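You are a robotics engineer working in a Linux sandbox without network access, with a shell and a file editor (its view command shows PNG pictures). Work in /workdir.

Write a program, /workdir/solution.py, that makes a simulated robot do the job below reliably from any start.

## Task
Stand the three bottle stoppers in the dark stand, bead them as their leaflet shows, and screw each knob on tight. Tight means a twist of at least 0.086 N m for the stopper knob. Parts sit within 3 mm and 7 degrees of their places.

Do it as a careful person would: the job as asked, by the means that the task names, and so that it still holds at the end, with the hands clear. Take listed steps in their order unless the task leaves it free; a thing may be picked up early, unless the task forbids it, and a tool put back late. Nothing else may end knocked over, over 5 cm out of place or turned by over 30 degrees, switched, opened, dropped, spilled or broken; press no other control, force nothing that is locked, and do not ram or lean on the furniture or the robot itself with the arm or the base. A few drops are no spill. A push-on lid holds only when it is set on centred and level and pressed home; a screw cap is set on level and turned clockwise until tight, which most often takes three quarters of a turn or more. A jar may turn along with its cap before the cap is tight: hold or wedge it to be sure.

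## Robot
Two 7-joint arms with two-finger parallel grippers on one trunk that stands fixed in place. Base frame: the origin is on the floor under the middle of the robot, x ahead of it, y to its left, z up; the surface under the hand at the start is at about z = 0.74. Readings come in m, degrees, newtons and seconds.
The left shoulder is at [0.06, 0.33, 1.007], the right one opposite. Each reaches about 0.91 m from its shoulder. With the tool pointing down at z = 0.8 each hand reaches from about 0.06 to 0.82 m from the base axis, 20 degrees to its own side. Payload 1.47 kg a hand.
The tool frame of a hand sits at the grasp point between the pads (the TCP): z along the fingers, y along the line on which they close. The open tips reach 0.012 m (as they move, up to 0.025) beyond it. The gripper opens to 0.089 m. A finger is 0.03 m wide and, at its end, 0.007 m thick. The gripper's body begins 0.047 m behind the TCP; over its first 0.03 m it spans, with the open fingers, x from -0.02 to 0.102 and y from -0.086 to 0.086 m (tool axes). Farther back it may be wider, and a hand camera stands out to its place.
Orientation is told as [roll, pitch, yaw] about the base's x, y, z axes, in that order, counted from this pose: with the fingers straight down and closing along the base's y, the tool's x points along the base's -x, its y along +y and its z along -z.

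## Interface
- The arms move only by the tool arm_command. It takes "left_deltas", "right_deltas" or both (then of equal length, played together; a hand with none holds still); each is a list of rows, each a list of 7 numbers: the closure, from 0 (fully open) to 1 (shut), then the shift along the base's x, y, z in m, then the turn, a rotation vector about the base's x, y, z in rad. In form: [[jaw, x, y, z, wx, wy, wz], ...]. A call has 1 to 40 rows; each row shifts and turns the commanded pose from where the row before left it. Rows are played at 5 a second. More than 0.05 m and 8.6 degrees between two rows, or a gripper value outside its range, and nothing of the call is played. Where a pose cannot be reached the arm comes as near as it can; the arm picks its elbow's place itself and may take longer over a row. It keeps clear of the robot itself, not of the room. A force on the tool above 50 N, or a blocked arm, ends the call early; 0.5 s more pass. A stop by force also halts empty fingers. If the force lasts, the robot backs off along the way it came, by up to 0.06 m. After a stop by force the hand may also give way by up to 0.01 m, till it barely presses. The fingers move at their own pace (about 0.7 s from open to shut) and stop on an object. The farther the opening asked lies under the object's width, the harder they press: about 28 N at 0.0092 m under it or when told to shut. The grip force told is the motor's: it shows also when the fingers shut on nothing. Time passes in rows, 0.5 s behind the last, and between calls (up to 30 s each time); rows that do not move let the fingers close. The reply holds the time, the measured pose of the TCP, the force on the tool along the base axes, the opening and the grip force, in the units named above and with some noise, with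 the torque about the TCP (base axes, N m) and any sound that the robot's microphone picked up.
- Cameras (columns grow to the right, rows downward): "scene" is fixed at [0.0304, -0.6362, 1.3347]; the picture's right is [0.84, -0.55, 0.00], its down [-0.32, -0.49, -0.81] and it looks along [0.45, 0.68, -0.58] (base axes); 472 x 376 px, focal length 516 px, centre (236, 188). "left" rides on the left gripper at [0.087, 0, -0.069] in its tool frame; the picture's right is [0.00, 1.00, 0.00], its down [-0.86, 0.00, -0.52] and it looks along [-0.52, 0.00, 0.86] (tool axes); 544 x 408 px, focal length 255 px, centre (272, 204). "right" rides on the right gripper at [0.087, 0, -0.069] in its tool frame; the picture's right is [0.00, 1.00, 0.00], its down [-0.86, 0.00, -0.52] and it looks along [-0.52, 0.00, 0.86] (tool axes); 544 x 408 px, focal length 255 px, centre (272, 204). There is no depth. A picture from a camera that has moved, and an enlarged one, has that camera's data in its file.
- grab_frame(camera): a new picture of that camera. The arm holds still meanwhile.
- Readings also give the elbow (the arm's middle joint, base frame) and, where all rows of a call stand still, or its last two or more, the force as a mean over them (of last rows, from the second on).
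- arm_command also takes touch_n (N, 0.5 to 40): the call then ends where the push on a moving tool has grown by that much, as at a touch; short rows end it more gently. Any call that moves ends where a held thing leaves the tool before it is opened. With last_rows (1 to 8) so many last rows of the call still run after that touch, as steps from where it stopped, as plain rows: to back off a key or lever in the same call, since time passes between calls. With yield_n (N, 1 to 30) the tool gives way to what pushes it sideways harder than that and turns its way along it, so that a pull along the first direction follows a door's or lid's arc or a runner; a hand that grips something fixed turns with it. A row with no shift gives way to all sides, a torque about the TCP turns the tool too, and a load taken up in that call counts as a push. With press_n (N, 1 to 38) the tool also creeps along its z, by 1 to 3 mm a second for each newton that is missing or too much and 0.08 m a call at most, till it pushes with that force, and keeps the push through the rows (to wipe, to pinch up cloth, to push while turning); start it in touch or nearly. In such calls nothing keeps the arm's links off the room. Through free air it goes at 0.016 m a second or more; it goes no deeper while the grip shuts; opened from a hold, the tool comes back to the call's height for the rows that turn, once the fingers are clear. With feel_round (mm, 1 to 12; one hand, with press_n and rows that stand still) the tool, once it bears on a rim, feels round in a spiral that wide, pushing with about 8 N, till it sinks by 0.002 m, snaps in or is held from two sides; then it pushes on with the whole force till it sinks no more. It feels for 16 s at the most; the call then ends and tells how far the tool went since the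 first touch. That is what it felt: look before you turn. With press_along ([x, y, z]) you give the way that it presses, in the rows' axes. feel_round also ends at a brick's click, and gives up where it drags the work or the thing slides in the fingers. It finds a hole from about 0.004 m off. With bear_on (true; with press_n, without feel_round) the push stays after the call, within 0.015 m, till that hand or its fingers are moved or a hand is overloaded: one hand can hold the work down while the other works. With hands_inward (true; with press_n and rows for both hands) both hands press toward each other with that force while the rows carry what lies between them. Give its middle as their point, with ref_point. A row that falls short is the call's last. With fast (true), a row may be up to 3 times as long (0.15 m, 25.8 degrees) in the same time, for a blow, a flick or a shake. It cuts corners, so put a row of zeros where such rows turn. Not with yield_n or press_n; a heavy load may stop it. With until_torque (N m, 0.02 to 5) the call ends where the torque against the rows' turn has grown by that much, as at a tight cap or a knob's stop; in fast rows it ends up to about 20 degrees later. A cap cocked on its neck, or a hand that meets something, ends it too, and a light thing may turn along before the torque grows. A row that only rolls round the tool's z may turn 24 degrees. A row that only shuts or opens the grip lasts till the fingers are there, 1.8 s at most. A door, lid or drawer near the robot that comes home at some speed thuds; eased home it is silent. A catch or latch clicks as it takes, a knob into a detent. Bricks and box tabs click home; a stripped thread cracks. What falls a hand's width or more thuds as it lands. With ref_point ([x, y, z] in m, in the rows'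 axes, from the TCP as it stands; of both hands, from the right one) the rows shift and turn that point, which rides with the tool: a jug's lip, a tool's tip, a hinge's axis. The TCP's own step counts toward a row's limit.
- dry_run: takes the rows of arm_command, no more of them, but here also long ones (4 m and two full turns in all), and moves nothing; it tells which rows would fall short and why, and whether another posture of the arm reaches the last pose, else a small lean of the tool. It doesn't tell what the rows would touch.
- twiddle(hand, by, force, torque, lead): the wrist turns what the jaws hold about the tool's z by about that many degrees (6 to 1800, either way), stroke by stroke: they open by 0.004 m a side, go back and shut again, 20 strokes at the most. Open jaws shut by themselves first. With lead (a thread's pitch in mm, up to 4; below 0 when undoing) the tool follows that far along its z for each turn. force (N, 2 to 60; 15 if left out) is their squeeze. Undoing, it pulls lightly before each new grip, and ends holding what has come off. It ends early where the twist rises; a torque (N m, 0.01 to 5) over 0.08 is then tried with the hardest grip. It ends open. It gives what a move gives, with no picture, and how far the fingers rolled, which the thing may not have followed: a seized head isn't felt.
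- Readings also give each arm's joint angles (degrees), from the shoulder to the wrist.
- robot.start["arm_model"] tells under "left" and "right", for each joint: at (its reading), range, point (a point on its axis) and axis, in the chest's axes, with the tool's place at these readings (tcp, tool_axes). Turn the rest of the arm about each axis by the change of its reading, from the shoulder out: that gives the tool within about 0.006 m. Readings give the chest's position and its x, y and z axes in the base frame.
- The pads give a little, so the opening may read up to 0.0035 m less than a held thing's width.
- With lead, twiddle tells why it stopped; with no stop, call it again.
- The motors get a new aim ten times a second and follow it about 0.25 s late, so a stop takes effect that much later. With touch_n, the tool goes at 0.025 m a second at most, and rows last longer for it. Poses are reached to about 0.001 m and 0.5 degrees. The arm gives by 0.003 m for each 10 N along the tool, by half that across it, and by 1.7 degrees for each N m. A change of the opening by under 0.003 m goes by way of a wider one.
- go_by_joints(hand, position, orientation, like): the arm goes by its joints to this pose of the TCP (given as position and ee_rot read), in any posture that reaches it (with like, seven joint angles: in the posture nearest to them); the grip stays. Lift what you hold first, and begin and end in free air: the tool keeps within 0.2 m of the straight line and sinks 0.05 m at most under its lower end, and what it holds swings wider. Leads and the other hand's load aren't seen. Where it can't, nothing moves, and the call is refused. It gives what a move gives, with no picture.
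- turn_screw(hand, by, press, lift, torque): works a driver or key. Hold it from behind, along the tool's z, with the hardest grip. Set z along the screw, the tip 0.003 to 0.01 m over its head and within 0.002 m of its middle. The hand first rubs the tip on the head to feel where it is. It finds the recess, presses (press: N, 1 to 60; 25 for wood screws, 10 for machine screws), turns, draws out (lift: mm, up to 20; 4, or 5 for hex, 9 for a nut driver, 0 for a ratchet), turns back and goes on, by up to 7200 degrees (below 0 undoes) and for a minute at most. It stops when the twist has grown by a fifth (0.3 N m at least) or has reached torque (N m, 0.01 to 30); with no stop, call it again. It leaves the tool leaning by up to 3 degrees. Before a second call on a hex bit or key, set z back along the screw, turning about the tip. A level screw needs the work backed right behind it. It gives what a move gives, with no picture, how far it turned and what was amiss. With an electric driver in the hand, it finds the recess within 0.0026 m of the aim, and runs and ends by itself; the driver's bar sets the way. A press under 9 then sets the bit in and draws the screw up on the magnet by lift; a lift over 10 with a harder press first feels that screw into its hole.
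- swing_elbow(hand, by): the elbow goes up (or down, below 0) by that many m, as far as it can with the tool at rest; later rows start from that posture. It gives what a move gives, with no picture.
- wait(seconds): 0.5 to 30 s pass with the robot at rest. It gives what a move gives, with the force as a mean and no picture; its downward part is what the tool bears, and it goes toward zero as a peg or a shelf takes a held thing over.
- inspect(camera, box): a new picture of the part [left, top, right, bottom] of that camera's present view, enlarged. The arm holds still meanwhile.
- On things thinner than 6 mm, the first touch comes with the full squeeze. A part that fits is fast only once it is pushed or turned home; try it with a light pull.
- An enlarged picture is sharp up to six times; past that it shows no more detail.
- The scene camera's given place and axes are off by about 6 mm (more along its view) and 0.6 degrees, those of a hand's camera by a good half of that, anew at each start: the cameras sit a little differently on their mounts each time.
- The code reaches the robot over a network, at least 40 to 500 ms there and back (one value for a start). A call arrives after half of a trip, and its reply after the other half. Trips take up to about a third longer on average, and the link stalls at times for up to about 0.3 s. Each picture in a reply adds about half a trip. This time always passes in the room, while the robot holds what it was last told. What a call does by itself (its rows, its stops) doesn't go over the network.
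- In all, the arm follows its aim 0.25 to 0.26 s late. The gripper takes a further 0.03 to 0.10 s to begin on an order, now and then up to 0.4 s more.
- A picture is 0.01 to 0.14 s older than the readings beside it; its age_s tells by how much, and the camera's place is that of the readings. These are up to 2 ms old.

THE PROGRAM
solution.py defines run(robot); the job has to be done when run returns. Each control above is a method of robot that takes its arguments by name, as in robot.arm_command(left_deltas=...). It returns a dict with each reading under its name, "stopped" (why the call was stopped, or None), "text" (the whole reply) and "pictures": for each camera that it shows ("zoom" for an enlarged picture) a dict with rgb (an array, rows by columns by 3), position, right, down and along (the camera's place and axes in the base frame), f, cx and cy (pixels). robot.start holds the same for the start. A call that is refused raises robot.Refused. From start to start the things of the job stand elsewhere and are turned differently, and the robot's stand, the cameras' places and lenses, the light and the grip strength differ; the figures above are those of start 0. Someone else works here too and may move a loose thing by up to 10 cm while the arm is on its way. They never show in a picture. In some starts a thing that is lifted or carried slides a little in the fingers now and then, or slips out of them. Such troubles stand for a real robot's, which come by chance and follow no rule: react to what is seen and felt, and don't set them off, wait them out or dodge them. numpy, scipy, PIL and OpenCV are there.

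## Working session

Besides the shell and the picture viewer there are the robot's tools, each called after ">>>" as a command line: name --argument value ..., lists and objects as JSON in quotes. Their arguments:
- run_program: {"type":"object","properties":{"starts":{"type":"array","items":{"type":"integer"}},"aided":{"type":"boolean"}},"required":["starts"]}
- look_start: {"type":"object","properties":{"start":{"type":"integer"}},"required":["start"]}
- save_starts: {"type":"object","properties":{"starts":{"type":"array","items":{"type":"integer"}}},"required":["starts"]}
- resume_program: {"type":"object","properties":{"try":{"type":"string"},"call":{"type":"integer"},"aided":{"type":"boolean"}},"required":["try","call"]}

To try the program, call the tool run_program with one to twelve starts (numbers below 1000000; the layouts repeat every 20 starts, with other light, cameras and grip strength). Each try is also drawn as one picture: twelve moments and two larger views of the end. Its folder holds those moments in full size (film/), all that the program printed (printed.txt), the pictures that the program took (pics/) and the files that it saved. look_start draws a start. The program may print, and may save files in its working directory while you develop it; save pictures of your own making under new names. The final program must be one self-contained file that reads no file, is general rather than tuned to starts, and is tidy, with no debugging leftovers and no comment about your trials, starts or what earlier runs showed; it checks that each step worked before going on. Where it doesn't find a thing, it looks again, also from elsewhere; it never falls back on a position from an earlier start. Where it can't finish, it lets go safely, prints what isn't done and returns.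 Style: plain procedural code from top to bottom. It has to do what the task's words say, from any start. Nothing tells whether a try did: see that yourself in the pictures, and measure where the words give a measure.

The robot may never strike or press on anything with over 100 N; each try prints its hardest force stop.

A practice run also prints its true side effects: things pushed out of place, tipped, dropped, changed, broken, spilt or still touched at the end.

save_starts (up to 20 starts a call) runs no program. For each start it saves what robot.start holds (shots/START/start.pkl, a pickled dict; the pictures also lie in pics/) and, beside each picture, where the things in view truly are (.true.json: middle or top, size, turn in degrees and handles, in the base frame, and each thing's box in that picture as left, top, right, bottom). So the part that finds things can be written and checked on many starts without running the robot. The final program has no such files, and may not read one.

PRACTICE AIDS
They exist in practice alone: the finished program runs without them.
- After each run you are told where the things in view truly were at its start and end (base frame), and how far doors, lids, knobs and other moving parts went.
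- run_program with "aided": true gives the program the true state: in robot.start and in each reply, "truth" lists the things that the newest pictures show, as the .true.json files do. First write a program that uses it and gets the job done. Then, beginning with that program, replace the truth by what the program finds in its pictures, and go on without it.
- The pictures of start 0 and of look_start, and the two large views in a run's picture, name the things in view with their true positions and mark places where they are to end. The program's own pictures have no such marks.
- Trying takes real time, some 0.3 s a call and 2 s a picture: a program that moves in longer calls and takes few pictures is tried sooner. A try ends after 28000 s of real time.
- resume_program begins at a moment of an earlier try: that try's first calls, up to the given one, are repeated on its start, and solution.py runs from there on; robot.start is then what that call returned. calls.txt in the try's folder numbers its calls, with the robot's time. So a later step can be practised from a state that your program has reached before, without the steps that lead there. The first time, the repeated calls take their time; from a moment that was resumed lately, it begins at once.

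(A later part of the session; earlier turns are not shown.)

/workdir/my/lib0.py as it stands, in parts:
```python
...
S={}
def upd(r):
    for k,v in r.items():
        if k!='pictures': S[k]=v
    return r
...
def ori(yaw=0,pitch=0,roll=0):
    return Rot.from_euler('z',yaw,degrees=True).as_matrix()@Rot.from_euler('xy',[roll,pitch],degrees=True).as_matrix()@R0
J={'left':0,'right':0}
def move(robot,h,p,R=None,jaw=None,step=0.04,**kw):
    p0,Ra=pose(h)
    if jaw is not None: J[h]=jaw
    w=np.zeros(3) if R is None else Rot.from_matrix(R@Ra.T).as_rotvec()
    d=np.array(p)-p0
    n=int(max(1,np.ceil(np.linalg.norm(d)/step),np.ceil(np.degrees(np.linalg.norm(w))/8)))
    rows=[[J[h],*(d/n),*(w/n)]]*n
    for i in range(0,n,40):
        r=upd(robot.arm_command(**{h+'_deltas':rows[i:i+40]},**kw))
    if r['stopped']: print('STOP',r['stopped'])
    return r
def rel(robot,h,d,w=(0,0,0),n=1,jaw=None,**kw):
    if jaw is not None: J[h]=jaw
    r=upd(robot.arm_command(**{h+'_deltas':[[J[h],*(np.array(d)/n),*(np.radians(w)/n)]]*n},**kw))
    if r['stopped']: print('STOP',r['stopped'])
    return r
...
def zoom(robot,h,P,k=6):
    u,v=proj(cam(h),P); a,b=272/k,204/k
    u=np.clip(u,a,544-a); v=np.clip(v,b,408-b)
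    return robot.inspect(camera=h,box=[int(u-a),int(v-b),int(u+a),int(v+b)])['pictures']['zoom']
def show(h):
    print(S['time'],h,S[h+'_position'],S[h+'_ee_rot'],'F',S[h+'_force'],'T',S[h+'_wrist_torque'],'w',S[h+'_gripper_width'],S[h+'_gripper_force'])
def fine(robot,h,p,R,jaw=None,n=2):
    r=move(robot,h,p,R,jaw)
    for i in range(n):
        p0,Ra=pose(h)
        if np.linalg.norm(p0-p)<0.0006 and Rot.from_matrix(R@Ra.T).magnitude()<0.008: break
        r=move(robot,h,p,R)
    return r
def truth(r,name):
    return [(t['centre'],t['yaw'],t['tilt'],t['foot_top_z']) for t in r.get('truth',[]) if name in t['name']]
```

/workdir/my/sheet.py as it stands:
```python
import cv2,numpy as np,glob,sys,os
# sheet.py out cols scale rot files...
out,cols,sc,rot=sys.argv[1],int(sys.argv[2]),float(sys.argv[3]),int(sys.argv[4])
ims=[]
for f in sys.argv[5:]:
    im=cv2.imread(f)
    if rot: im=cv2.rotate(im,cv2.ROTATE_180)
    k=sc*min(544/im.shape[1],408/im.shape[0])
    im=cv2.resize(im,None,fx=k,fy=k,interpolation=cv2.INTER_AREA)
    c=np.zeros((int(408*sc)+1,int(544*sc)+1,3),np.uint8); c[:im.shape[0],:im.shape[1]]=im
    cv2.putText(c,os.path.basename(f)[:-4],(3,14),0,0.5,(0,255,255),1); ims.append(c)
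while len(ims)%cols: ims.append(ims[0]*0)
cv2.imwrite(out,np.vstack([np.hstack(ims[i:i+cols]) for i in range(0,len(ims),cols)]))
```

```bash
cd /workdir; cut -c1-130 runs/005_start0/printed.txt | head -22; python3 my/sheet.py my/a.png 3 1 1 $(ls runs/005_start0/pics/*.png | tail -n +4 | grep -v -E "right" ) $(ls runs/005_start0/pics/*right.png | tail -n +3 | head -3)
```

```text
2.9 left [0.4172, 0.2018, 0.961] [-4.9, -23.2, -65.9] F [-0.4, 0.1, 0.6] T [0.04, 0.0, 0.0] w 0.0885 0.0
6.0 left [0.4169, 0.1984, 0.9587] [-4.9, -23.1, -66.3] F [0.2, 0.8, 0.2] T [-0.03, 0.0, 0.0] w 0.0885 0.0
8.3 right [0.2996, -0.1706, 0.8506] [0.0, -0.1, 0.1] F [-0.2, -0.1, 0.2] T [0.02, -0.01, -0.02] w 0.0887 0.1
STOP stopped in row 13 (right hand): the force on the tool changed by as much as was asked; the commanded pose now lies on the row
13.1 right [0.2704, -0.1897, 0.7611] [0.0, 0.0, 0.1] F [0.0, -0.3, 1.1] T [0.01, -0.04, 0.01] w 0.0887 0.1
14.9 right [0.2704, -0.1897, 0.7611] [0.0, 0.0, 0.0] F [-0.7, 0.8, 0.8] T [0.02, -0.02, 0.0] w 0.0887 0.1
STOP stopped in row 4 (right hand): the force on the tool changed by as much as was asked; the commanded pose now lies on the row'
18.1 right [0.2701, -0.1905, 0.7697] [0.0, 0.0, 0.0] F [-0.9, 0.2, 0.2] T [0.01, -0.01, 0.04] w 0.062 0.1
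20.0 right [0.2701, -0.1905, 0.7698] [0.0, 0.0, 0.0] F [-0.6, 0.0, -0.1] T [-0.01, -0.01, -0.02] w 0.062 0.0
STOP stopped in row 2 (right hand): the force on the tool changed by as much as was asked; the commanded pose now lies on the row'
22.2 right [0.2693, -0.1905, 0.7726] [0.0, 0.0, 0.0] F [0.4, -0.6, 1.1] T [0.04, 0.02, -0.01] w 0.0439 0.1
24.0 right [0.2696, -0.1903, 0.7726] [0.0, 0.0, 0.0] F [0.5, -0.3, 0.2] T [-0.02, 0.01, -0.01] w 0.0439 0.0
STOP stopped in row 3 (right hand): the force on the tool changed by as much as was asked; the commanded pose now lies on the row'
26.7 right [0.27, -0.1899, 0.7736] [0.0, 0.0, 0.0] F [0.3, 0.1, 0.3] T [-0.04, -0.02, 0.0] w 0.0362 0.4
28.5 right [0.27, -0.1899, 0.7736] [0.0, 0.0, 0.0] F [0.0, -0.2, 1.1] T [0.0, -0.02, -0.01] w 0.0362 0.1
STOP stopped in row 3 (right hand): the force on the tool changed by as much as was asked; the commanded pose now lies on the row'
31.4 right [0.2698, -0.1896, 0.7742] [0.0, 0.0, 0.0] F [0.7, -1.8, 2.3] T [-0.01, 0.02, -0.02] w 0.0259 0.1
33.2 right [0.2698, -0.1895, 0.7742] [0.0, 0.0, 0.0] F [0.2, -0.9, 0.6] T [0.01, -0.05, 0.0] w 0.0259 0.1
STOP stopped in row 2 (right hand): the force on the tool changed by as much as was asked; the commanded pose now lies on the row'
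36.5 right [0.2698, -0.1896, 0.7743] [0.0, 0.0, 0.0] F [-0.1, -0.1, 0.1] T [0.01, 0.01, 0.03] w 0.017 0.1
38.4 right [0.2697, -0.1902, 0.7741] [0.0, 0.0, 0.0] F [0.2, -0.3, 0.4] T [-0.01, 0.01, 0.0] w 0.017 0.0
STOP stopped in row 2 (right hand): the force on the tool changed by as much as was asked; the commanded pose now lies on the row'
```

View /workdir/my/a.png

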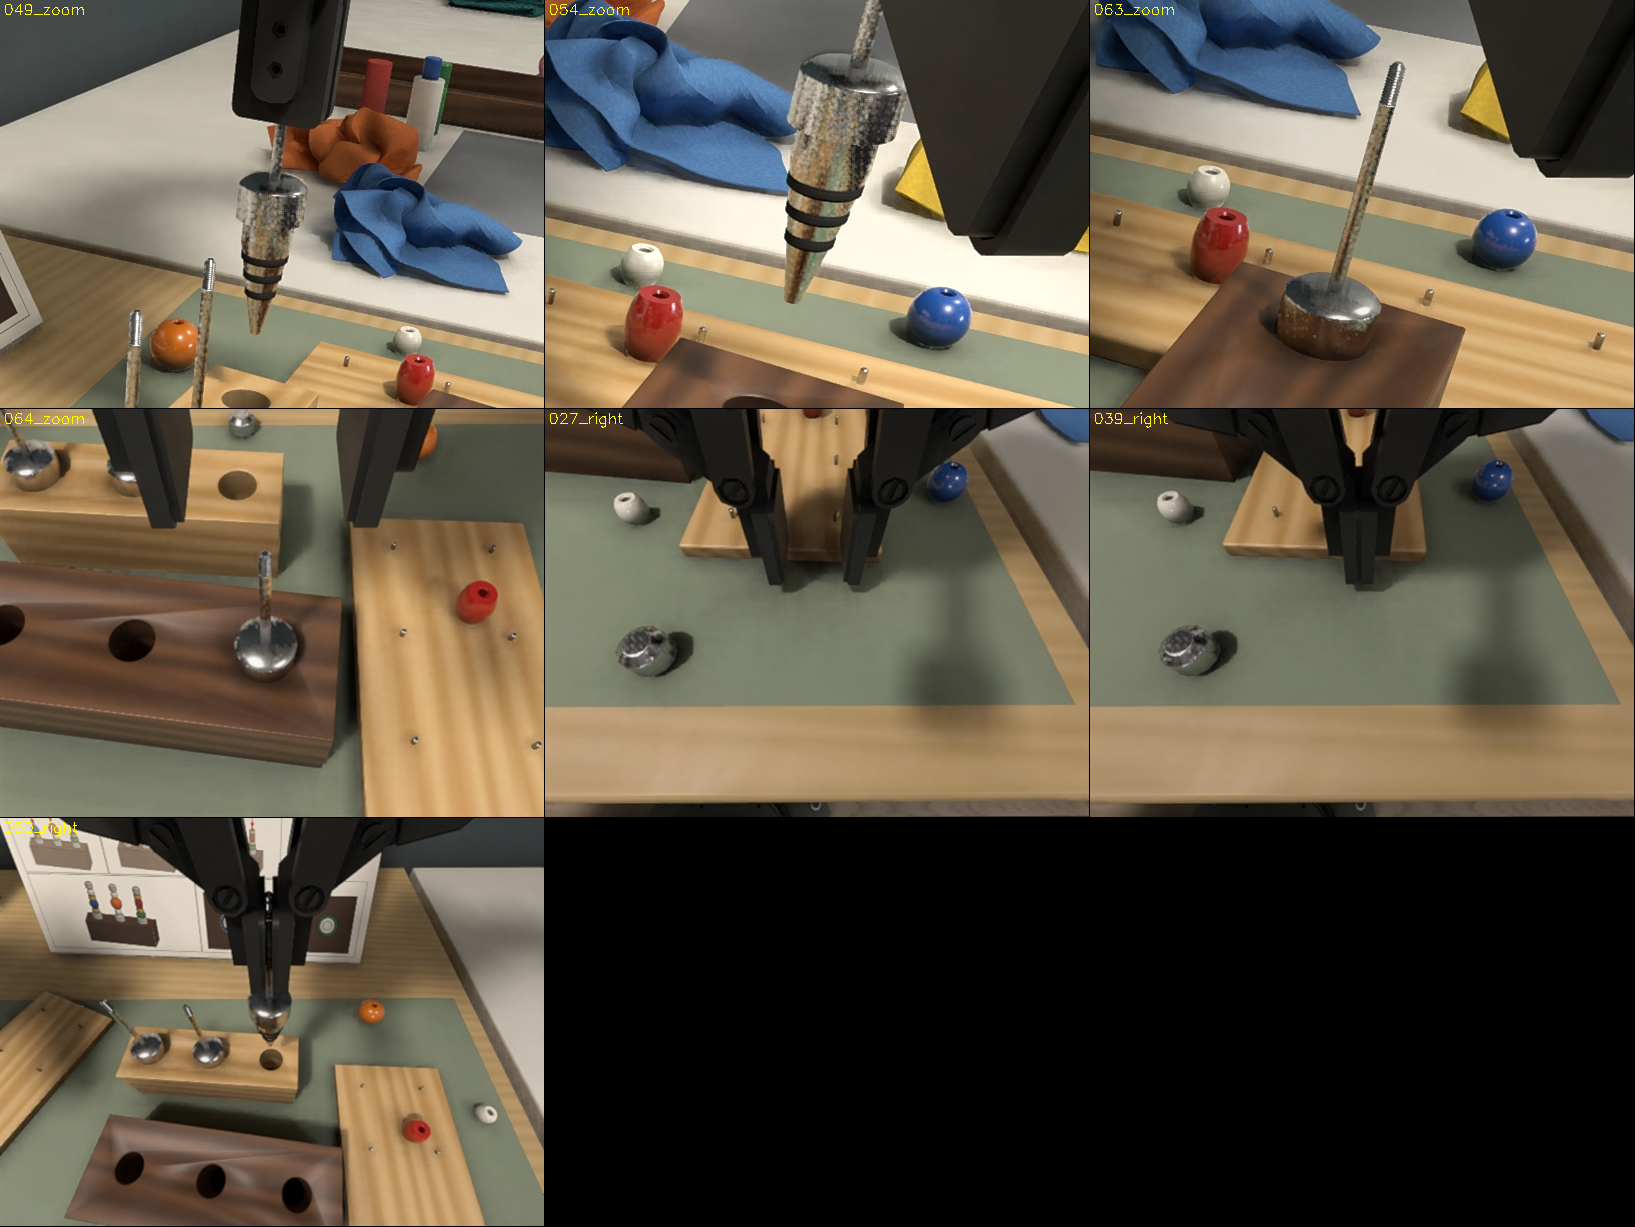

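```bash
cd /workdir; sed -i "s/print('STOP',r\['stopped'\])/print('STOP',r['stopped'][:70])/" my/lib0.py; cat > my/e.py <<'E'
def run(robot):
    upd(robot.start)
    if 'right_position' not in S: upd(robot.wait(seconds=0.5))
    h='right'; J[h]=0.6
    rod=np.array([0.384,-0.079])
    seat=0.803
    for name,P,H,yaw in (('green',[0.297,-0.006,0.746],0.012,0),('gold',[0.24,0.04,0.745],0.010,0),('red',[0.425,-0.188,0.76],0.022,0),('gold',[0.302,0.132,0.745],0.01,0),('knob',[0.237,-0.017,0.748],0.016,0)):
        zt=max(P[2]-H/2+0.002,P[2]-0.005)+0.0252
        move(robot,h,[P[0],P[1],0.92],ori(yaw),jaw=0.55)
        fine(robot,h,[P[0],P[1],zt],ori(yaw))
        rel(robot,h,[0,0,0],jaw=0.9); show(h)
        off=np.array(S[h+'_position'])[2]-P[2]
        move(robot,h,[P[0],P[1],0.92],ori(yaw))
        move(robot,h,[*rod,0.92],ori(0))
        fine(robot,h,[*rod,0.867+0.003+H/2+off],ori(0)); show(h)
        zoom(robot,h,[*rod,0.872],5)
        if name!='knob':
            d=0.867+0.003-seat
            rel(robot,h,[0,0,-d-0.003],n=25,touch_n=5); show(h); print(name,'bottom at',S[h+'_position'][2]-off-H/2)
            rel(robot,h,[0,0,0],jaw=0.55)
            move(robot,h,[*rod,0.92],ori(0))
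            seat+=H
            r=robot.grab_frame(camera='left'); print(truth(r,name))
        else:
            zoom(robot,'left',[*rod,0.85],6)
            rel(robot,h,[0,0,-0.015],n=15,touch_n=3); show(h); print(name,'bottom at',S[h+'_position'][2]-off-H/2)
            zoom(robot,h,[*rod,0.872],5)
            r=upd(robot.twiddle(hand=h,by=1800,lead=0.7,torque=0.12)); print(r['text']); 
            zoom(robot,h,[*rod,0.872],5)
            r=robot.grab_frame(camera='left'); print(truth(r,name),truth(r,'bottle'))
E
cat my/lib0.py my/e.py > solution.py; tail -3 runs/005_start0/calls.txt
```

```text
50 75.3 s grab_frame
51 75.8 s inspect
52 76.3 s inspect
```

>>> resume_program --try "005_start0" --call 52 --aided true

```text
start 0: the program ran to its end; ended at 247 s after 76 calls; force stops 0; side effects: none; picture: runs/006_start0/film.png
truly, at the start (base frame, m): dark stopper stand middle [0.391, -0.024, 0.766], turned -98.0 degrees; bottle stopper middle [0.486, 0.039, 0.807], turned -94.0 degrees; gold disc bead middle [0.302, 0.132, 0.745], turned -10.0 degrees; blue ball bead middle [0.333, -0.27, 0.75], turned 160.0 degrees; gold disc bead middle [0.427, 0.276, 0.754], turned 28.0 degrees; white ball bead middle [0.442, -0.264, 0.747], turned -90.0 degrees; bottle stopper middle [0.482, -0.013, 0.807], turned -94.0 degrees; white ball bead middle [0.312, -0.085, 0.747], turned 117.0 degrees; orange ball bead middle [0.552, -0.178, 0.753], turned 108.0 degrees; white ball bead middle [0.26, 0.085, 0.747], turned 79.0 degrees; bottle stopper middle [0.479, -0.065, 0.807], turned -94.0 degrees; green ring bead middle [0.297, -0.006, 0.746], turned -90.0 degrees; gold disc bead middle [0.3, 0.2, 0.745], turned -123.0 degrees; red barrel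 bead middle [0.422, -0.192, 0.76], turned 138.0 degrees; gold disc bead middle [0.24, 0.04, 0.745], turned 37.0 degrees; stopper knob middle [0.573, -0.064, 0.748], turned 5.0 degrees
truly, at the end (base frame, m): dark stopper stand middle [0.391, -0.021, 0.766], turned -98.0 degrees; bottle stopper middle [0.486, 0.039, 0.807], turned -94.0 degrees; gold disc bead middle [0.383, -0.079, 0.843], turned 144.0 degrees; blue ball bead middle [0.333, -0.27, 0.75], turned 160.0 degrees; gold disc bead middle [0.427, 0.276, 0.754], turned 28.0 degrees; white ball bead middle [0.442, -0.264, 0.747], turned -90.0 degrees; bottle stopper middle [0.482, -0.013, 0.807], turned -94.0 degrees; white ball bead middle [0.312, -0.085, 0.747], turned 117.0 degrees; orange ball bead middle [0.552, -0.178, 0.753], turned 108.0 degrees; white ball bead middle [0.26, 0.085, 0.747], turned 79.0 degrees; bottle stopper middle [0.383, -0.079, 0.807], turned 61.0 degrees; green ring bead middle [0.342, 0.033, 0.746], turned 28.0 degrees; gold disc bead middle [0.3, 0.2, 0.745], turned -123.0 degrees; red barrel bead middle [0.383, -0.079, 0.827], turned -65.0 degrees; gold disc bead middle [0.384, -0.079, 0.811], turned -172.0 degrees; stopper knob middle [0.573, -0.064, 0.748], turned 5.0 degrees
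]), ([0.3, 0.2, 0.745], -123.0, 0, [0.74, 0.75]), ([0.383, -0.079, 0.811], 32.0, 0, [0.806, 0.816])]
126.9 right [0.4245, -0.1877, 0.7796] [0.3, -0.3, 0.0] F [-0.4, -1.0, 0.7] T [0.0, -0.01, 0.02] w 0.0183 27.6
133.2 right [0.3837, -0.0786, 0.9] [0.1, 0.0, -0.1] F [-0.4, -0.4, -0.4] T [-0.01, 0.0, 0.01] w 0.0183 26.9
139.5 right [0.3838, -0.0794, 0.8523] [0.1, 0.0, -0.1] F [0.1, 0.3, 0.2] T [0.01, -0.04, 0.0] w 0.0183 26.8
red bottom at 0.8217
[([0.384, -0.079, 0.827], 139.0, 0, [0.816, 0.838])]
150.4 right [0.302, 0.1332, 0.7667] [0.0, -0.1, 0.2] F [0.3, 0.4, 0.9] T [0.0, -0.02, 0.0] w 0.0175 25.0
157.5 right [0.3844, -0.0795, 0.897] [0.3, -0.1, -0.2] F [0.3, 0.6, 0.2] T [0.0, -0.03, -0.05] w 0.0175 25.2
163.8 right [0.3839, -0.0786, 0.8727] [0.3, -0.1, -0.2] F [0.2, -0.5, -0.6] T [0.01, -0.01, 0.01] w 0.0175 24.8
gold bottom at 0.846
[([0.384, -0.078, 0.843], -12.0, 0, [0.838, 0.848]), ([0.427, 0.276, 0.754], 28.0, 0, [0.749, 0.759]), ([0.3, 0.2, 0.745], -123.0, 0, [0.74, 0.75]), ([0.383, -0.079, 0.811], 32.0, 0, [0.806, 0.816])]
173.8 right [0.2383, -0.0167, 0.768] [-0.1, 0.1, 0.3] F [0.6, 0.1, 0.2] T [0.0, 0.01, -0.02] w 0.0178 25.2
180.6 right [0.3839, -0.0792, 0.8982] [0.1, 0.2, 0.3] F [0.3, -0.1, 0.0] T [-0.05, -0.04, 0.01] w 0.0178 25.3
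STOP stopped in row 10 (right hand): the force on the tool changed by as mu
184.3 right [0.3845, -0.0793, 0.8917] [0.1, 0.2, 0.3] F [0.6, -0.5, -0.1] T [-0.01, -0.04, -0.02] w 0.0178 25.0
knob bottom at 0.8637
time: 245.4
left_position: [0.4168, 0.1985, 0.9589]
left_ee_rot: [-4.9, -23.1, -66.3]
left_force: [0.1, -0.1, 0.4]
left_mean force: [0.15, 0.0, 0.08]
left_wrist_torque: [-0.03, 0.0, 0.0]
left_gripper_width: 0.0885
left_gripper_force: 0.0
left_joint angles: [116.3, -115.3, -52.6, 138.4, -76.3, 109.7, -175.4]
left_elbow: [0.2202, 0.5605, 0.9117]
right_position: [0.3833, -0.0785, 0.8907]
right_ee_rot: [0.0, 0.0, 60.3]
right_force: [-0.7, 0.2, 0.3]
right_mean force: [0.03, -0.13, -0.07]
right_wrist_torque: [-0.01, 0.0, -0.01]
right_gripper_width: 0.0275
right_gripper_force: 0.1
right_joint angles: [11.4, -6.1, 26.2, 136.5, 3.6, 49.1, 154.8]
right_elbow: [0.0728, -0.3044, 1.302]
chest position: [-0.0002, -0.0, 1.007]
chest axes: [[1.0, 0.0, 0.0], [0.0, 1.0, 0.0], [0.0, 0.0, 1.0]]
fingers rolled: 1200.0
strokes: 7
[([0.573, -0.064, 0.748], 5.0, 0, [0.74, 0.756])] [([0.486, 0.039, 0.807], -94.0, 0, [0.747, 0.867]), ([0.482, -0.013, 0.807], -94.0, 0, [0.747, 0.867]), ([0.383, -0.079, 0.807], 61.0, 0, [0.747, 0.867])]
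```

```bash
cd /workdir; cut -c1-200 runs/006_start0/printed.txt | head -12; python3 my/sheet.py my/a.png 4 0.75 1 $(ls runs/006_start0/pics/*zoom.png | tail -n 8 )
```

```text
82.3 right [0.297, -0.0053, 0.7674] [0.2, 0.0, 0.3] F [-0.3, 0.0, -0.4] T [-0.01, -0.02, -0.01] w 0.008 0.0
88.5 right [0.3833, -0.079, 0.8967] [0.3, -0.2, 0.1] F [-0.2, 0.4, 0.1] T [0.02, 0.0, 0.02] w 0.008 0.1
STOP stopped in row 25 (right hand): the force on the tool changed by as mu
95.1 right [0.3838, -0.0783, 0.831] [0.3, -0.2, 0.1] F [-0.2, 0.8, 1.1] T [-0.03, 0.02, -0.01] w 0.008 0.0
green bottom at 0.8036
[([0.342, 0.033, 0.746], 28.0, 0, [0.74, 0.752])]
105.4 right [0.2405, 0.0401, 0.7676] [0.0, -0.2, -0.2] F [0.3, -0.5, 0.4] T [0.03, -0.01, -0.01] w 0.0176 25.1
111.0 right [0.3838, -0.0792, 0.8977] [0.1, 0.2, 0.0] F [-0.2, 0.5, -0.3] T [0.0, -0.05, 0.0] w 0.0176 25.4
117.3 right [0.3836, -0.0788, 0.8403] [0.1, 0.3, 0.1] F [-0.9, -0.6, -0.3] T [-0.03, 0.01, 0.01] w 0.0176 24.9
gold bottom at 0.8127000000000001
[([0.302, 0.132, 0.745], -10.0, 0, [0.74, 0.75]), ([0.427, 0.276, 0.754], 28.0, 0, [0.749, 0.759]), ([0.3, 0.2, 0.745], -123.0, 0, [0.74, 0.75]), ([0.383, -0.079, 0.811], 32.0, 0, [0.806, 0.816])]
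126.9 right [0.4245, -0.1877, 0.7796] [0.3, -0.3, 0.0] F [-0.4, -1.0, 0.7] T [0.0, -0.01, 0.02] w 0.0183 27.6
```

View /workdir/my/a.png

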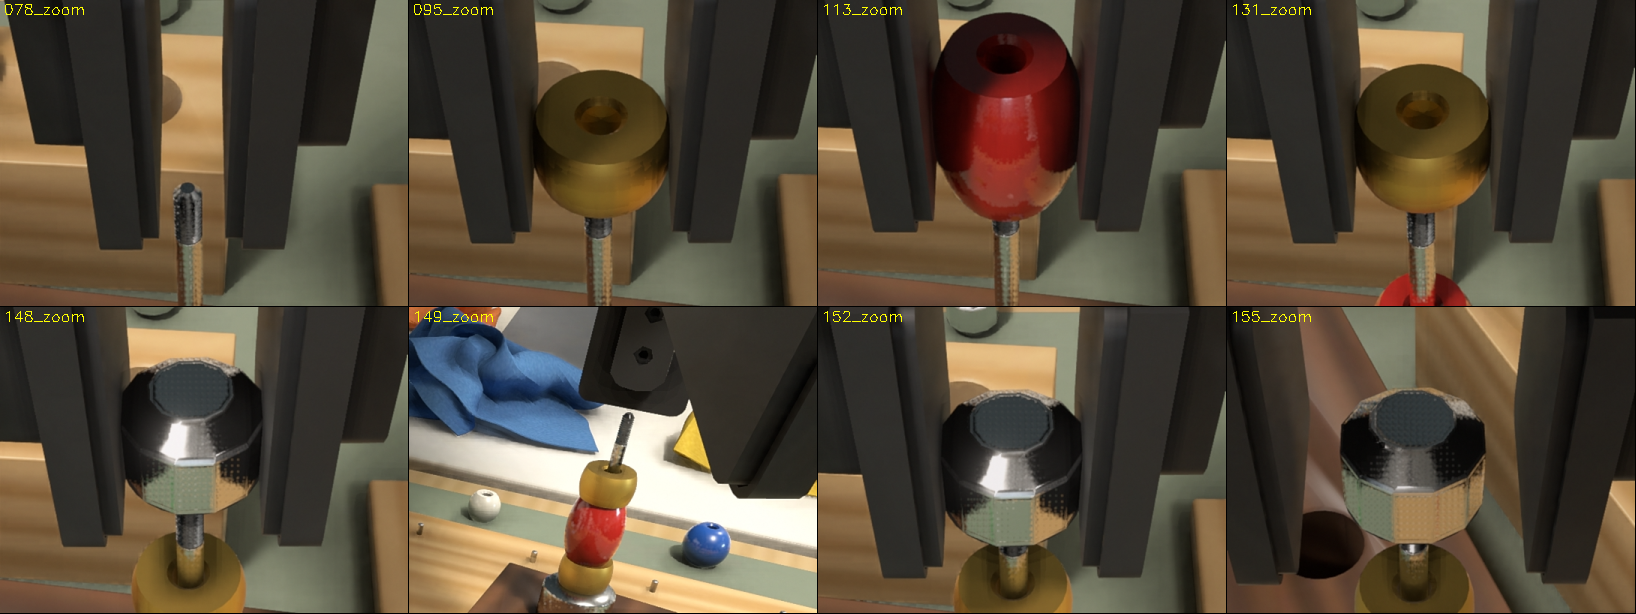

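```bash
cd /workdir; cat > my/e.py <<'E'
def run(robot):
    upd(robot.start)
    if 'right_position' not in S: upd(robot.wait(seconds=0.5))
    h='right'; J[h]=0.6
    rod=np.array([0.3838,-0.079])
    seat=0.806
    for name,P,H,yaw in (('green',[0.297,-0.006,0.746],0.012,0),('gold',[0.24,0.04,0.745],0.010,0),('red',[0.425,-0.188,0.76],0.022,0),('gold',[0.302,0.132,0.745],0.01,0),('knob',[0.237,-0.017,0.748],0.016,0)):
        zt=max(P[2]-H/2+0.002,P[2]-0.005)+0.0252
        move(robot,h,[P[0],P[1],0.92],ori(yaw),jaw=0.55)
        if name=='green':
            move(robot,h,[P[0],P[1],0.85],ori(yaw),jaw=0.55)
            t=truth(robot.grab_frame(camera=h),name); print(t)
            move(robot,h,[P[0],P[1],0.80],ori(yaw),jaw=0.55)
            t=truth(robot.grab_frame(camera=h),name); print(t); P=t[0][0]
            move(robot,h,[P[0],P[1],0.85],ori(yaw),jaw=0.55)
        fine(robot,h,[P[0],P[1],zt],ori(yaw))
        rel(robot,h,[0,0,0],jaw=0.9); show(h)
        off=np.array(S[h+'_position'])[2]-P[2]
        move(robot,h,[P[0],P[1],0.92],ori(yaw))
        move(robot,h,[*rod,0.92],ori(0))
        fine(robot,h,[*rod,0.867+0.003+H/2+off],ori(0))
        if name!='knob':
            d=0.867+0.003-seat
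            rel(robot,h,[0,0,-d+0.001],n=25,touch_n=5); print(name,'bottom at',S[h+'_position'][2]-off-H/2)
            rel(robot,h,[0,0,0],jaw=0.55)
            move(robot,h,[*rod,0.92],ori(0))
            seat+=H
        else:
            move(robot,'left',[0.42,0.16,0.90],ori(-40,-20))
            rel(robot,h,[0,0,-0.015],n=15,touch_n=3); show(h); print(name,'bottom at',S[h+'_position'][2]-off-H/2)
            zoom(robot,h,[*rod,0.872],5)
            zoom(robot,'left',[*rod,0.85],6)
E
cat my/lib0.py my/e.py > solution.py
```

```text
(no output)
```

>>> resume_program --try "005_start0" --call 52 --aided true

```text
start 0: the program ran to its end; ended at 180 s after 65 calls; force stops 0; side effects: stopper knob1 is still touched; picture: runs/007_start0/film.png
truly, at the start (base frame, m): dark stopper stand middle [0.391, -0.024, 0.766], turned -98.0 degrees; bottle stopper middle [0.486, 0.039, 0.807], turned -94.0 degrees; gold disc bead middle [0.302, 0.132, 0.745], turned -10.0 degrees; blue ball bead middle [0.333, -0.27, 0.75], turned 160.0 degrees; gold disc bead middle [0.427, 0.276, 0.754], turned 28.0 degrees; white ball bead middle [0.442, -0.264, 0.747], turned -90.0 degrees; bottle stopper middle [0.482, -0.013, 0.807], turned -94.0 degrees; white ball bead middle [0.312, -0.085, 0.747], turned 117.0 degrees; orange ball bead middle [0.552, -0.178, 0.753], turned 108.0 degrees; white ball bead middle [0.26, 0.085, 0.747], turned 79.0 degrees; bottle stopper middle [0.479, -0.065, 0.807], turned -94.0 degrees; green ring bead middle [0.297, -0.006, 0.746], turned -90.0 degrees; gold disc bead middle [0.3, 0.2, 0.745], turned -123.0 degrees; red barrel bead middle [0.422, -0.192, 0.76], turned 138.0 degrees; gold disc bead middle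 [0.24, 0.04, 0.745], turned 37.0 degrees; stopper knob middle [0.573, -0.064, 0.748], turned 5.0 degrees
truly, at the end (base frame, m): dark stopper stand middle [0.391, -0.021, 0.766], turned -98.0 degrees; bottle stopper middle [0.486, 0.039, 0.807], turned -94.0 degrees; gold disc bead middle [0.384, -0.079, 0.855], turned -11.0 degrees; blue ball bead middle [0.333, -0.27, 0.75], turned 160.0 degrees; gold disc bead middle [0.427, 0.276, 0.754], turned 28.0 degrees; white ball bead middle [0.442, -0.264, 0.747], turned -90.0 degrees; bottle stopper middle [0.482, -0.013, 0.807], turned -94.0 degrees; white ball bead middle [0.312, -0.085, 0.747], turned 117.0 degrees; orange ball bead middle [0.552, -0.178, 0.753], turned 108.0 degrees; white ball bead middle [0.26, 0.085, 0.747], turned 79.0 degrees; bottle stopper middle [0.383, -0.079, 0.807], turned -95.0 degrees; green ring bead middle [0.383, -0.079, 0.812], turned -96.0 degrees; gold disc bead middle [0.3, 0.2, 0.745], turned -123.0 degrees; red barrel bead middle [0.384, -0.079, 0.839], turned 139.0 degrees; gold disc bead middle [0.383, -0.079, 0.823], turned 26.0 degrees; stopper knob middle [0.573, -0.064, 0.748], turned 5.0 degrees
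[([0.297, -0.006, 0.746], -90.0, 0, [0.74, 0.752])]
[([0.327, 0.043, 0.746], -95.0, 0, [0.74, 0.752])]
86.0 right [0.3267, 0.0428, 0.7661] [0.0, -0.2, 0.1] F [0.4, 0.1, -0.6] T [-0.03, 0.01, 0.03] w 0.0238 27.8
green bottom at 0.8072
108.2 right [0.2401, 0.0399, 0.7683] [0.0, -0.2, 0.0] F [0.2, 0.5, -0.2] T [-0.02, -0.01, -0.04] w 0.0175 25.2
STOP stopped in row 5 (right hand): the held thing left the tool; the comma
gold bottom at 0.8627
127.1 right [0.4254, -0.1881, 0.78] [-0.4, 0.1, 0.0] F [0.3, -0.1, 0.0] T [0.0, 0.03, -0.01] w 0.0188 22.1
red bottom at 0.8295
148.6 right [0.3014, 0.1319, 0.7671] [-0.1, 0.1, -0.1] F [-0.9, 0.3, 0.2] T [-0.01, 0.0, -0.01] w 0.0177 25.3
gold bottom at 0.8495
170.6 right [0.237, -0.0169, 0.7686] [0.1, 0.0, 0.4] F [0.1, 0.5, 0.0] T [0.01, -0.02, 0.01] w 0.0177 19.7
STOP stopped in row 7 (right hand): the force on the tool changed by as muc
178.7 right [0.384, -0.079, 0.8922] [-0.3, 0.2, -0.1] F [-0.8, -0.2, 0.4] T [0.01, 0.02, 0.02] w 0.0177 20.3
knob bottom at 0.8636
```

```bash
cd /workdir; tail -2 runs/007_start0/calls.txt; cat > my/e.py <<'E'
def run(robot):
    upd(robot.wait(seconds=0.5))
    h='right'; J[h]=1
    rod=np.array([0.3838,-0.079])
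    def tq(n=4):
        return np.round(np.mean([upd(robot.wait(seconds=0.5))[h+'_wrist_torque'] for i in range(n)],0),3)
    def st():
        r=robot.grab_frame(camera='left'); print('   ',[t[:2] for t in truth(r,'bottle') if t[0][0]<0.42],[t[:2] for t in truth(r,'stand')],[t[:2] for t in truth(r,'gold') if t[0][2]>0.85])
    for k in range(8):
        rel(robot,h,[0,0,0],jaw=1)
        r=rel(robot,h,[0,0,0],[0,0,-180],n=12,press_n=15,until_torque=0.12); show(h)
        print('   ',[l for l in r['text'].split('\n') if not l.startswith(('left','right_','chest','time'))])
        print('   ',tq()); st()
        if r['stopped']: break
        rel(robot,h,[0,0,0],jaw=0.7); show(h)
        rel(robot,h,[0,0,0],[0,0,180],n=8)
    zoom(robot,h,[*rod,0.872],5)
    zoom(robot,'left',[*rod,0.85],6)
E
cat my/lib0.py my/e.py > solution.py
```

```text
116 179.0 s inspect
117 179.6 s inspect
```

>>> resume_program --try "007_start0" --call 117 --aided true

```text
start 0: the program ran to its end; ended at 209 s after 19 calls; force stops 1, the hardest at 50 N; side effects: stopper stand is still touched; picture: runs/008_start0/film.png
truly, at the start (base frame, m): dark stopper stand middle [0.391, -0.024, 0.766], turned -98.0 degrees; bottle stopper middle [0.486, 0.039, 0.807], turned -94.0 degrees; gold disc bead middle [0.302, 0.132, 0.745], turned -10.0 degrees; blue ball bead middle [0.333, -0.27, 0.75], turned 160.0 degrees; gold disc bead middle [0.427, 0.276, 0.754], turned 28.0 degrees; white ball bead middle [0.442, -0.264, 0.747], turned -90.0 degrees; bottle stopper middle [0.482, -0.013, 0.807], turned -94.0 degrees; white ball bead middle [0.312, -0.085, 0.747], turned 117.0 degrees; orange ball bead middle [0.552, -0.178, 0.753], turned 108.0 degrees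; white ball bead middle [0.26, 0.085, 0.747], turned 79.0 degrees; bottle stopper middle [0.479, -0.065, 0.807], turned -94.0 degrees; green ring bead middle [0.297, -0.006, 0.746], turned -90.0 degrees; gold disc bead middle [0.3, 0.2, 0.745], turned -123.0 degrees; red barrel bead middle [0.422, -0.192, 0.76], turned 138.0 degrees; gold disc bead middle [0.24, 0.04, 0.745], turned 37.0 degrees; stopper knob middle [0.573, -0.064, 0.748], turned 5.0 degrees
truly, at the end (base frame, m): dark stopper stand middle [0.402, -0.089, 0.766], turned -92.0 degrees; bottle stopper middle [0.486, 0.039, 0.807], turned -94.0 degrees; gold disc bead middle [0.302, 0.132, 0.745], turned -10.0 degrees; blue ball bead middle [0.334, -0.317, 0.747], turned -141.0 degrees; gold disc bead middle [0.427, 0.276, 0.754], turned 28.0 degrees; white ball bead middle [0.445, -0.302, 0.747], turned 95.0 degrees; bottle stopper middle [0.482, -0.013, 0.807], turned -94.0 degrees; white ball bead middle [0.312, -0.085, 0.747], turned 117.0 degrees; orange ball bead middle [0.552, -0.178, 0.753], turned 108.0 degrees; white ball bead middle [0.26, 0.085, 0.747], turned 79.0 degrees; bottle stopper middle [0.4, -0.147, 0.807], turned -88.0 degrees; green ring bead middle [0.399, -0.147, 0.812], turned -88.0 degrees; gold disc bead middle [0.3, 0.2, 0.745], turned -123.0 degrees; red barrel bead middle [0.429, -0.234, 0.76], turned 137.0 degrees; gold disc bead middle [0.399, -0.147, 0.823], turned 41.0 degrees; stopper knob middle [0.573, -0.064, 0.748], turned 5.0 degrees
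187.1 right [0.3833, -0.0778, 0.8799] [-0.2, 1.0, 179.7] F [0.0, -0.3, 0.5] T [0.0, 0.0, 0.01] w 0.0001 22.8
    ["right joints allow a turn about the tool's z of: [140.0, -210.0]", 'stops so far: 1, the hardest at 50 N']
    [-0.01   0.002 -0.005]
    [([0.4, -0.147, 0.807], -88.0)] [([0.402, -0.09, 0.766], -92.0)] []
194.3 right [0.3833, -0.0777, 0.8799] [-0.3, 1.0, 179.9] F [-0.4, -0.8, 0.2] T [0.0, -0.03, 0.01] w 0.0269 0.0
STOP stopped in row 12 (right hand): the torque grew by the amount asked; t
201.8 right [0.3846, -0.0771, 0.8165] [-0.4, 0.9, -176.1] F [-0.5, -0.7, 2.4] T [0.03, 0.09, 0.0] w 0.0001 22.2
    ["right joints allow a turn about the tool's z of: [140.0, -210.0]", 'stops so far: 1, the hardest at 50 N', 'stopped in row 12 (right hand): the torque grew by the amount asked; the commanded pose is now the measured one']
    [-0.     0.015 -0.012]
    [([0.4, -0.147, 0.807], -88.0)] [([0.402, -0.089, 0.766], -92.0)] []
```

```bash
cd /workdir; paste <(sed -n '50,80p' runs/007_start0/calls.txt) <(sed -n '50,80p' runs/008_start0/calls.txt) | awk 'NR%3==0'; head -5 runs/008_start0/calls.txt; cut -c1-200 runs/008_start0/printed.txt | head -3; cut -c1-300 runs/007_start0/printed.txt | grep STOP
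```

```text
52 75.5 s inspect	52 75.5 s inspect
55 78.9 s grab_frame	55 78.9 s grab_frame
58 82.1 s arm_command	58 81.9 s arm_command
61 86.0 s arm_command	61 85.8 s arm_command
64 90.5 s arm_command	64 90.1 s arm_command
67 98.4 s arm_command	67 97.8 s arm_command
70 103.2 s arm_command	70 102.5 s arm_command
73 108.2 s arm_command	73 107.1 s arm_command
76 112.7 s arm_command	76 111.5 s arm_command
79 116.5 s arm_command	79 119.4 s arm_command
1 2.9 s arm_command
2 3.9 s arm_command
3 5.0 s arm_command
4 6.0 s arm_command
5 8.3 s arm_command
187.1 right [0.3833, -0.0778, 0.8799] [-0.2, 1.0, 179.7] F [0.0, -0.3, 0.5] T [0.0, 0.0, 0.01] w 0.0001 22.8
    ["right joints allow a turn about the tool's z of: [140.0, -210.0]", 'stops so far: 1, the hardest at 50 N']
    [-0.01   0.002 -0.005]
STOP stopped in row 5 (right hand): the held thing left the tool; the comma
STOP stopped in row 7 (right hand): the force on the tool changed by as muc
```

View /workdir/runs/008_start0/film.png

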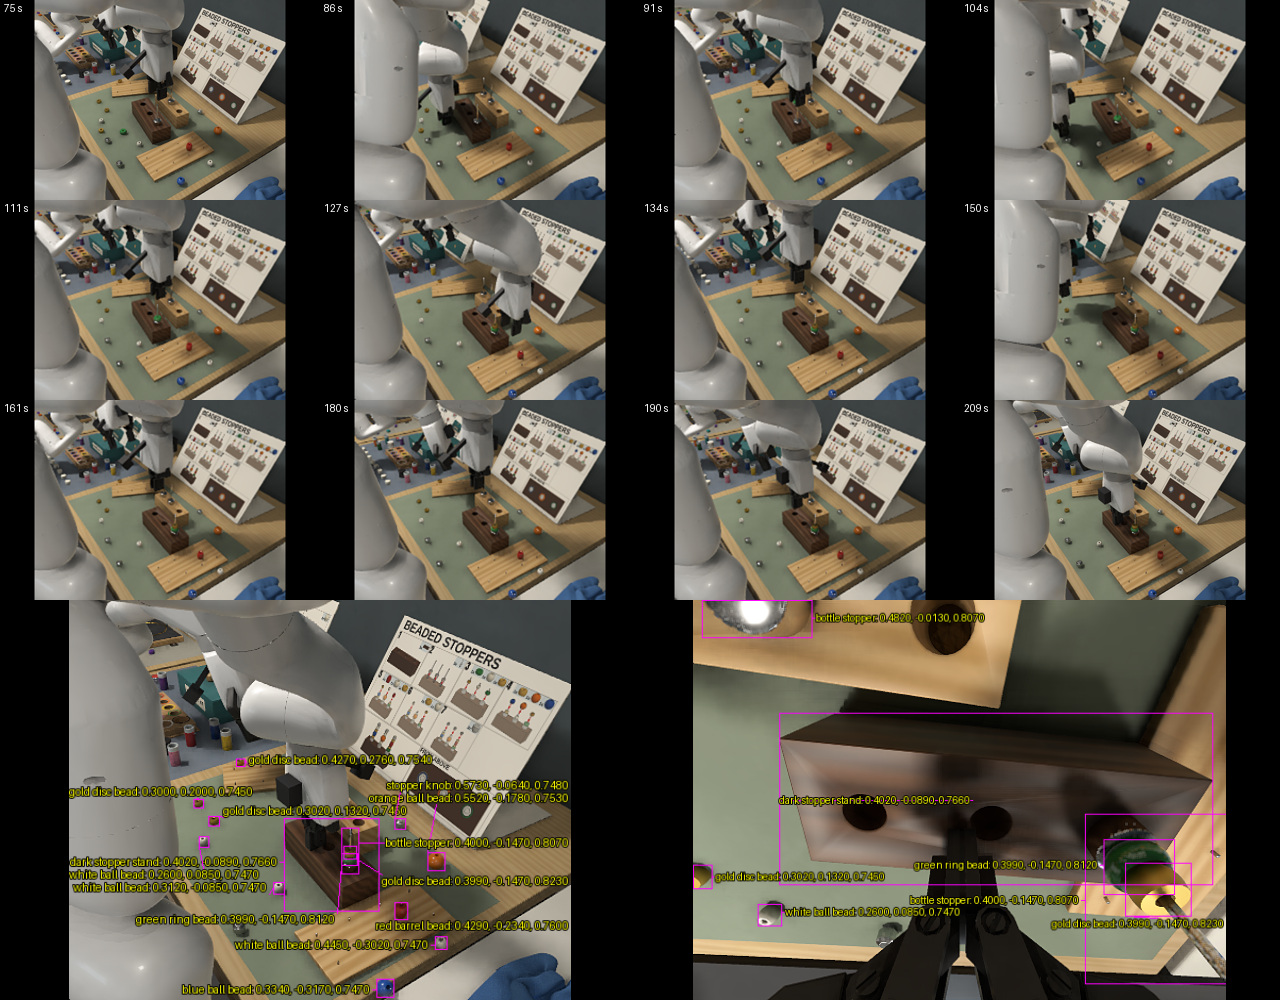

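```bash
cd /workdir; cat > my/stack.py <<'E'
rod=np.array([0.3838,-0.079])
def stack(robot):
    upd(robot.wait(seconds=0.5))
    h='right'; J[h]=0.6
    seat=0.806
    for name,P,H,yaw in (('white',[0.312,-0.085,0.747],0.014,0),('orange',[0.552,-0.178,0.753],0.026,0),('white',[0.26,0.085,0.747],0.014,0),('knob',[0.237,-0.017,0.748],0.016,0)):
        zt=max(P[2]-H/2+0.002,P[2]-0.005)+0.0252
        move(robot,h,[P[0],P[1],0.92],ori(yaw),jaw=0.55)
        if name!='knob':
            move(robot,h,[P[0],P[1],0.80],ori(yaw),jaw=0.55)
            t=truth(robot.grab_frame(camera=h),name); P=min((x[0] for x in t),key=lambda q:np.linalg.norm(np.array(q)-P)); print(P)
            move(robot,h,[P[0],P[1],0.83],ori(yaw),jaw=0.55)
        fine(robot,h,[P[0],P[1],zt],ori(yaw))
        rel(robot,h,[0,0,0],jaw=0.9); show(h)
        off=np.array(S[h+'_position'])[2]-P[2]
        move(robot,h,[P[0],P[1],0.92],ori(yaw))
        move(robot,h,[*rod,0.92],ori(0))
        fine(robot,h,[*rod,0.867+0.003+H/2+off],ori(0))
        if name!='knob':
            d=0.867+0.003-seat
            rel(robot,h,[0,0,-d+0.001],n=25,touch_n=5); print(name,'bottom at',S[h+'_position'][2]-off-H/2)
            rel(robot,h,[0,0,0],jaw=0.55)
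            move(robot,h,[*rod,0.92],ori(0))
            seat+=H
        else:
            move(robot,'left',[0.42,0.16,0.90],ori(-40,-20))
            rel(robot,h,[0,0,-0.015],n=15,touch_n=3); show(h); print(name,'bottom at',S[h+'_position'][2]-off-H/2)
            zoom(robot,h,[*rod,0.872],5)
            zoom(robot,'left',[*rod,0.85],6)
E
cat > my/e.py <<'E'
def run(robot):
    stack(robot)
    h='right'; J[h]=1
    def tq(n=4):
        return np.round(np.mean([upd(robot.wait(seconds=0.5))[h+'_wrist_torque'] for i in range(n)],0),3)
    def st():
        r=robot.grab_frame(camera='left'); print('   ',[t[:2] for t in truth(r,'bottle') if t[0][0]<0.42],[t[:2] for t in truth(r,'stand')],[t[:2] for t in truth(r,'white') if t[0][2]>0.84])
    for k in range(8):
        rel(robot,h,[0,0,0],jaw=1)
        if S[h+'_gripper_width']<0.01: break
        r=rel(robot,h,[0,0,0],[0,0,-180],n=12,press_n=15,until_torque=0.12); show(h)
        print('   ',[l for l in r['text'].split('\n') if not l.startswith(('left','right','chest','time'))])
        print('   ',tq()); st()
        if r['stopped']: break
        rel(robot,h,[0,0,0],jaw=0.7); show(h)
        rel(robot,h,[0,0,0],[0,0,180],n=8)
    zoom(robot,h,[*rod,0.872],5)
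    zoom(robot,'left',[*rod,0.85],6)
E
cat my/lib0.py my/stack.py my/e.py > solution.py
```

```text
(no output)
```

>>> resume_program --try "005_start0" --call 52 --aided true

```text
start 0: the program ran to its end; ended at 287 s after 131 calls; force stops 0; side effects: stopper bead11 is still touched; stopper knob1 is still touched; picture: runs/009_start0/film.png
truly, at the start (base frame, m): dark stopper stand middle [0.391, -0.024, 0.766], turned -98.0 degrees; bottle stopper middle [0.486, 0.039, 0.807], turned -94.0 degrees; gold disc bead middle [0.302, 0.132, 0.745], turned -10.0 degrees; blue ball bead middle [0.333, -0.27, 0.75], turned 160.0 degrees; gold disc bead middle [0.427, 0.276, 0.754], turned 28.0 degrees; white ball bead middle [0.442, -0.264, 0.747], turned -90.0 degrees; bottle stopper middle [0.482, -0.013, 0.807], turned -94.0 degrees; white ball bead middle [0.312, -0.085, 0.747], turned 117.0 degrees; orange ball bead middle [0.552, -0.178, 0.753], turned 108.0 degrees; white ball bead middle [0.26, 0.085, 0.747], turned 79.0 degrees; bottle stopper middle [0.479, -0.065, 0.807], turned -94.0 degrees; green ring bead middle [0.297, -0.006, 0.746], turned -90.0 degrees; gold disc bead middle [0.3, 0.2, 0.745], turned -123.0 degrees; red barrel bead middle [0.422, -0.192, 0.76], turned 138.0 degrees; gold disc bead middle [0.24, 0.04, 0.745], turned 37.0 degrees; stopper knob middle [0.573, -0.064, 0.748], turned 5.0 degrees
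truly, at the end (base frame, m): dark stopper stand middle [0.393, -0.02, 0.766], turned -97.0 degrees; bottle stopper middle [0.486, 0.039, 0.807], turned -94.0 degrees; gold disc bead middle [0.302, 0.132, 0.745], turned -10.0 degrees; blue ball bead middle [0.333, -0.27, 0.75], turned 160.0 degrees; gold disc bead middle [0.427, 0.276, 0.754], turned 28.0 degrees; white ball bead middle [0.442, -0.264, 0.747], turned -90.0 degrees; bottle stopper middle [0.482, -0.013, 0.807], turned -94.0 degrees; white ball bead middle [0.387, -0.076, 0.813], turned -14.0 degrees; orange ball bead middle [0.386, -0.076, 0.833], turned 27.0 degrees; white ball bead middle [0.387, -0.077, 0.853], turned 136.0 degrees; bottle stopper middle [0.386, -0.077, 0.807], turned -109.0 degrees; green ring bead middle [0.297, -0.006, 0.746], turned -90.0 degrees; gold disc bead middle [0.3, 0.2, 0.745], turned -123.0 degrees; red barrel bead middle [0.423, -0.19, 0.76], turned 137.0 degrees; gold disc bead middle [0.24, 0.04, 0.745], turned 37.0 degrees; stopper knob middle [0.573, -0.064, 0.748], turned 5.0 degrees
2, 179.9] F [-1.9, -1.9, 15.7] T [-0.16, -0.04, 0.03] w 0.0169 27.6
    []
    [-0.098 -0.03   0.012]
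    [([0.385, -0.078, 0.807], -99.0)] [([0.392, -0.021, 0.766], -98.0)] [([0.387, -0.077, 0.853], -49.0)]
191.1 right [0.3874, -0.0776, 0.8768] [0.0, 0.1, 179.9] F [-0.8, -0.2, -0.3] T [0.01, -0.01, -0.01] w 0.0268 0.0
198.6 right [0.3871, -0.0775, 0.868] [-0.2, 0.3, 179.9] F [-2.1, -3.0, 14.3] T [-0.18, 0.01, 0.03] w 0.0166 28.2
    []
    [-0.148 -0.012  0.015]
    [([0.385, -0.078, 0.807], -102.0)] [([0.392, -0.021, 0.766], -98.0)] [([0.387, -0.077, 0.853], 131.0)]
206.1 right [0.3872, -0.0775, 0.8681] [-0.2, 0.2, 179.8] F [1.1, 0.2, 0.0] T [0.01, 0.01, -0.01] w 0.0267 0.1
213.9 right [0.3856, -0.0772, 0.8592] [0.1, 0.3, 180.0] F [-3.6, -1.4, 14.4] T [-0.04, 0.07, 0.03] w 0.0266 27.9
    []
    [-0.095  0.062  0.012]
    [([0.385, -0.077, 0.807], -109.0)] [([0.392, -0.02, 0.766], -98.0)] [([0.386, -0.077, 0.853], -13.0)]
221.7 right [0.3861, -0.0769, 0.859] [0.2, 0.3, 179.7] F [-0.3, 1.1, 0.3] T [-0.01, 0.01, 0.0] w 0.0273 0.1
229.9 right [0.3859, -0.0771, 0.8491] [0.2, 0.2, 179.9] F [-2.2, -1.4, 13.4] T [-0.05, 0.05, 0.0] w 0.0277 24.4
    []
    [-0.05  0.06 -0.02]
    [([0.385, -0.077, 0.807], -111.0)] [([0.392, -0.02, 0.766], -98.0)] [([0.386, -0.077, 0.853], -23.0)]
237.7 right [0.3861, -0.0766, 0.8486] [0.3, 0.1, 179.6] F [0.3, 1.1, -0.1] T [0.01, 0.0, 0.03] w 0.0277 2.0
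245.8 right [0.3858, -0.0767, 0.8354] [0.0, 0.2, 179.7] F [-2.3, -2.1, 12.4] T [0.0, -0.04, 0.07] w 0.0269 24.8
    []
    [-0.012 -0.005 -0.005]
    [([0.386, -0.077, 0.807], -110.0)] [([0.393, -0.02, 0.766], -98.0)] [([0.386, -0.077, 0.853], -36.0)]
253.6 right [0.3858, -0.0768, 0.8354] [-0.1, 0.2, 179.4] F [-0.4, -0.1, -0.2] T [-0.02, 0.03, -0.02] w 0.0267 0.9
260.7 right [0.3861, -0.0766, 0.8321] [-0.2, 0.3, -179.5] F [-0.2, -1.7, 15.0] T [-0.06, -0.06, 0.04] w 0.0269 24.8
    []
    [ 0.025 -0.04   0.002]
    [([0.386, -0.077, 0.807], -110.0)] [([0.393, -0.02, 0.766], -97.0)] [([0.386, -0.076, 0.853], -40.0)]
268.5 right [0.3857, -0.0766, 0.8324] [-0.3, 0.3, -179.3] F [-0.1, -0.6, -0.3] T [0.0, -0.01, 0.01] w 0.0269 0.1
275.6 right [0.3859, -0.0768, 0.8319] [0.0, -0.2, 180.0] F [-3.4, -1.8, 15.6] T [-0.09, 0.14, 0.02] w 0.0269 27.8
    []
    [-0.082  0.135  0.005]
    [([0.386, -0.077, 0.807], -109.0)] [([0.393, -0.02, 0.766], -97.0)] [([0.387, -0.076, 0.853], -43.0)]
283.4 right [0.3862, -0.077, 0.8322] [0.0, 0.0, 179.9] F [-0.2, 0.1, -0.7] T [0.01, 0.0, 0.02] w 0.0269 0.2
```

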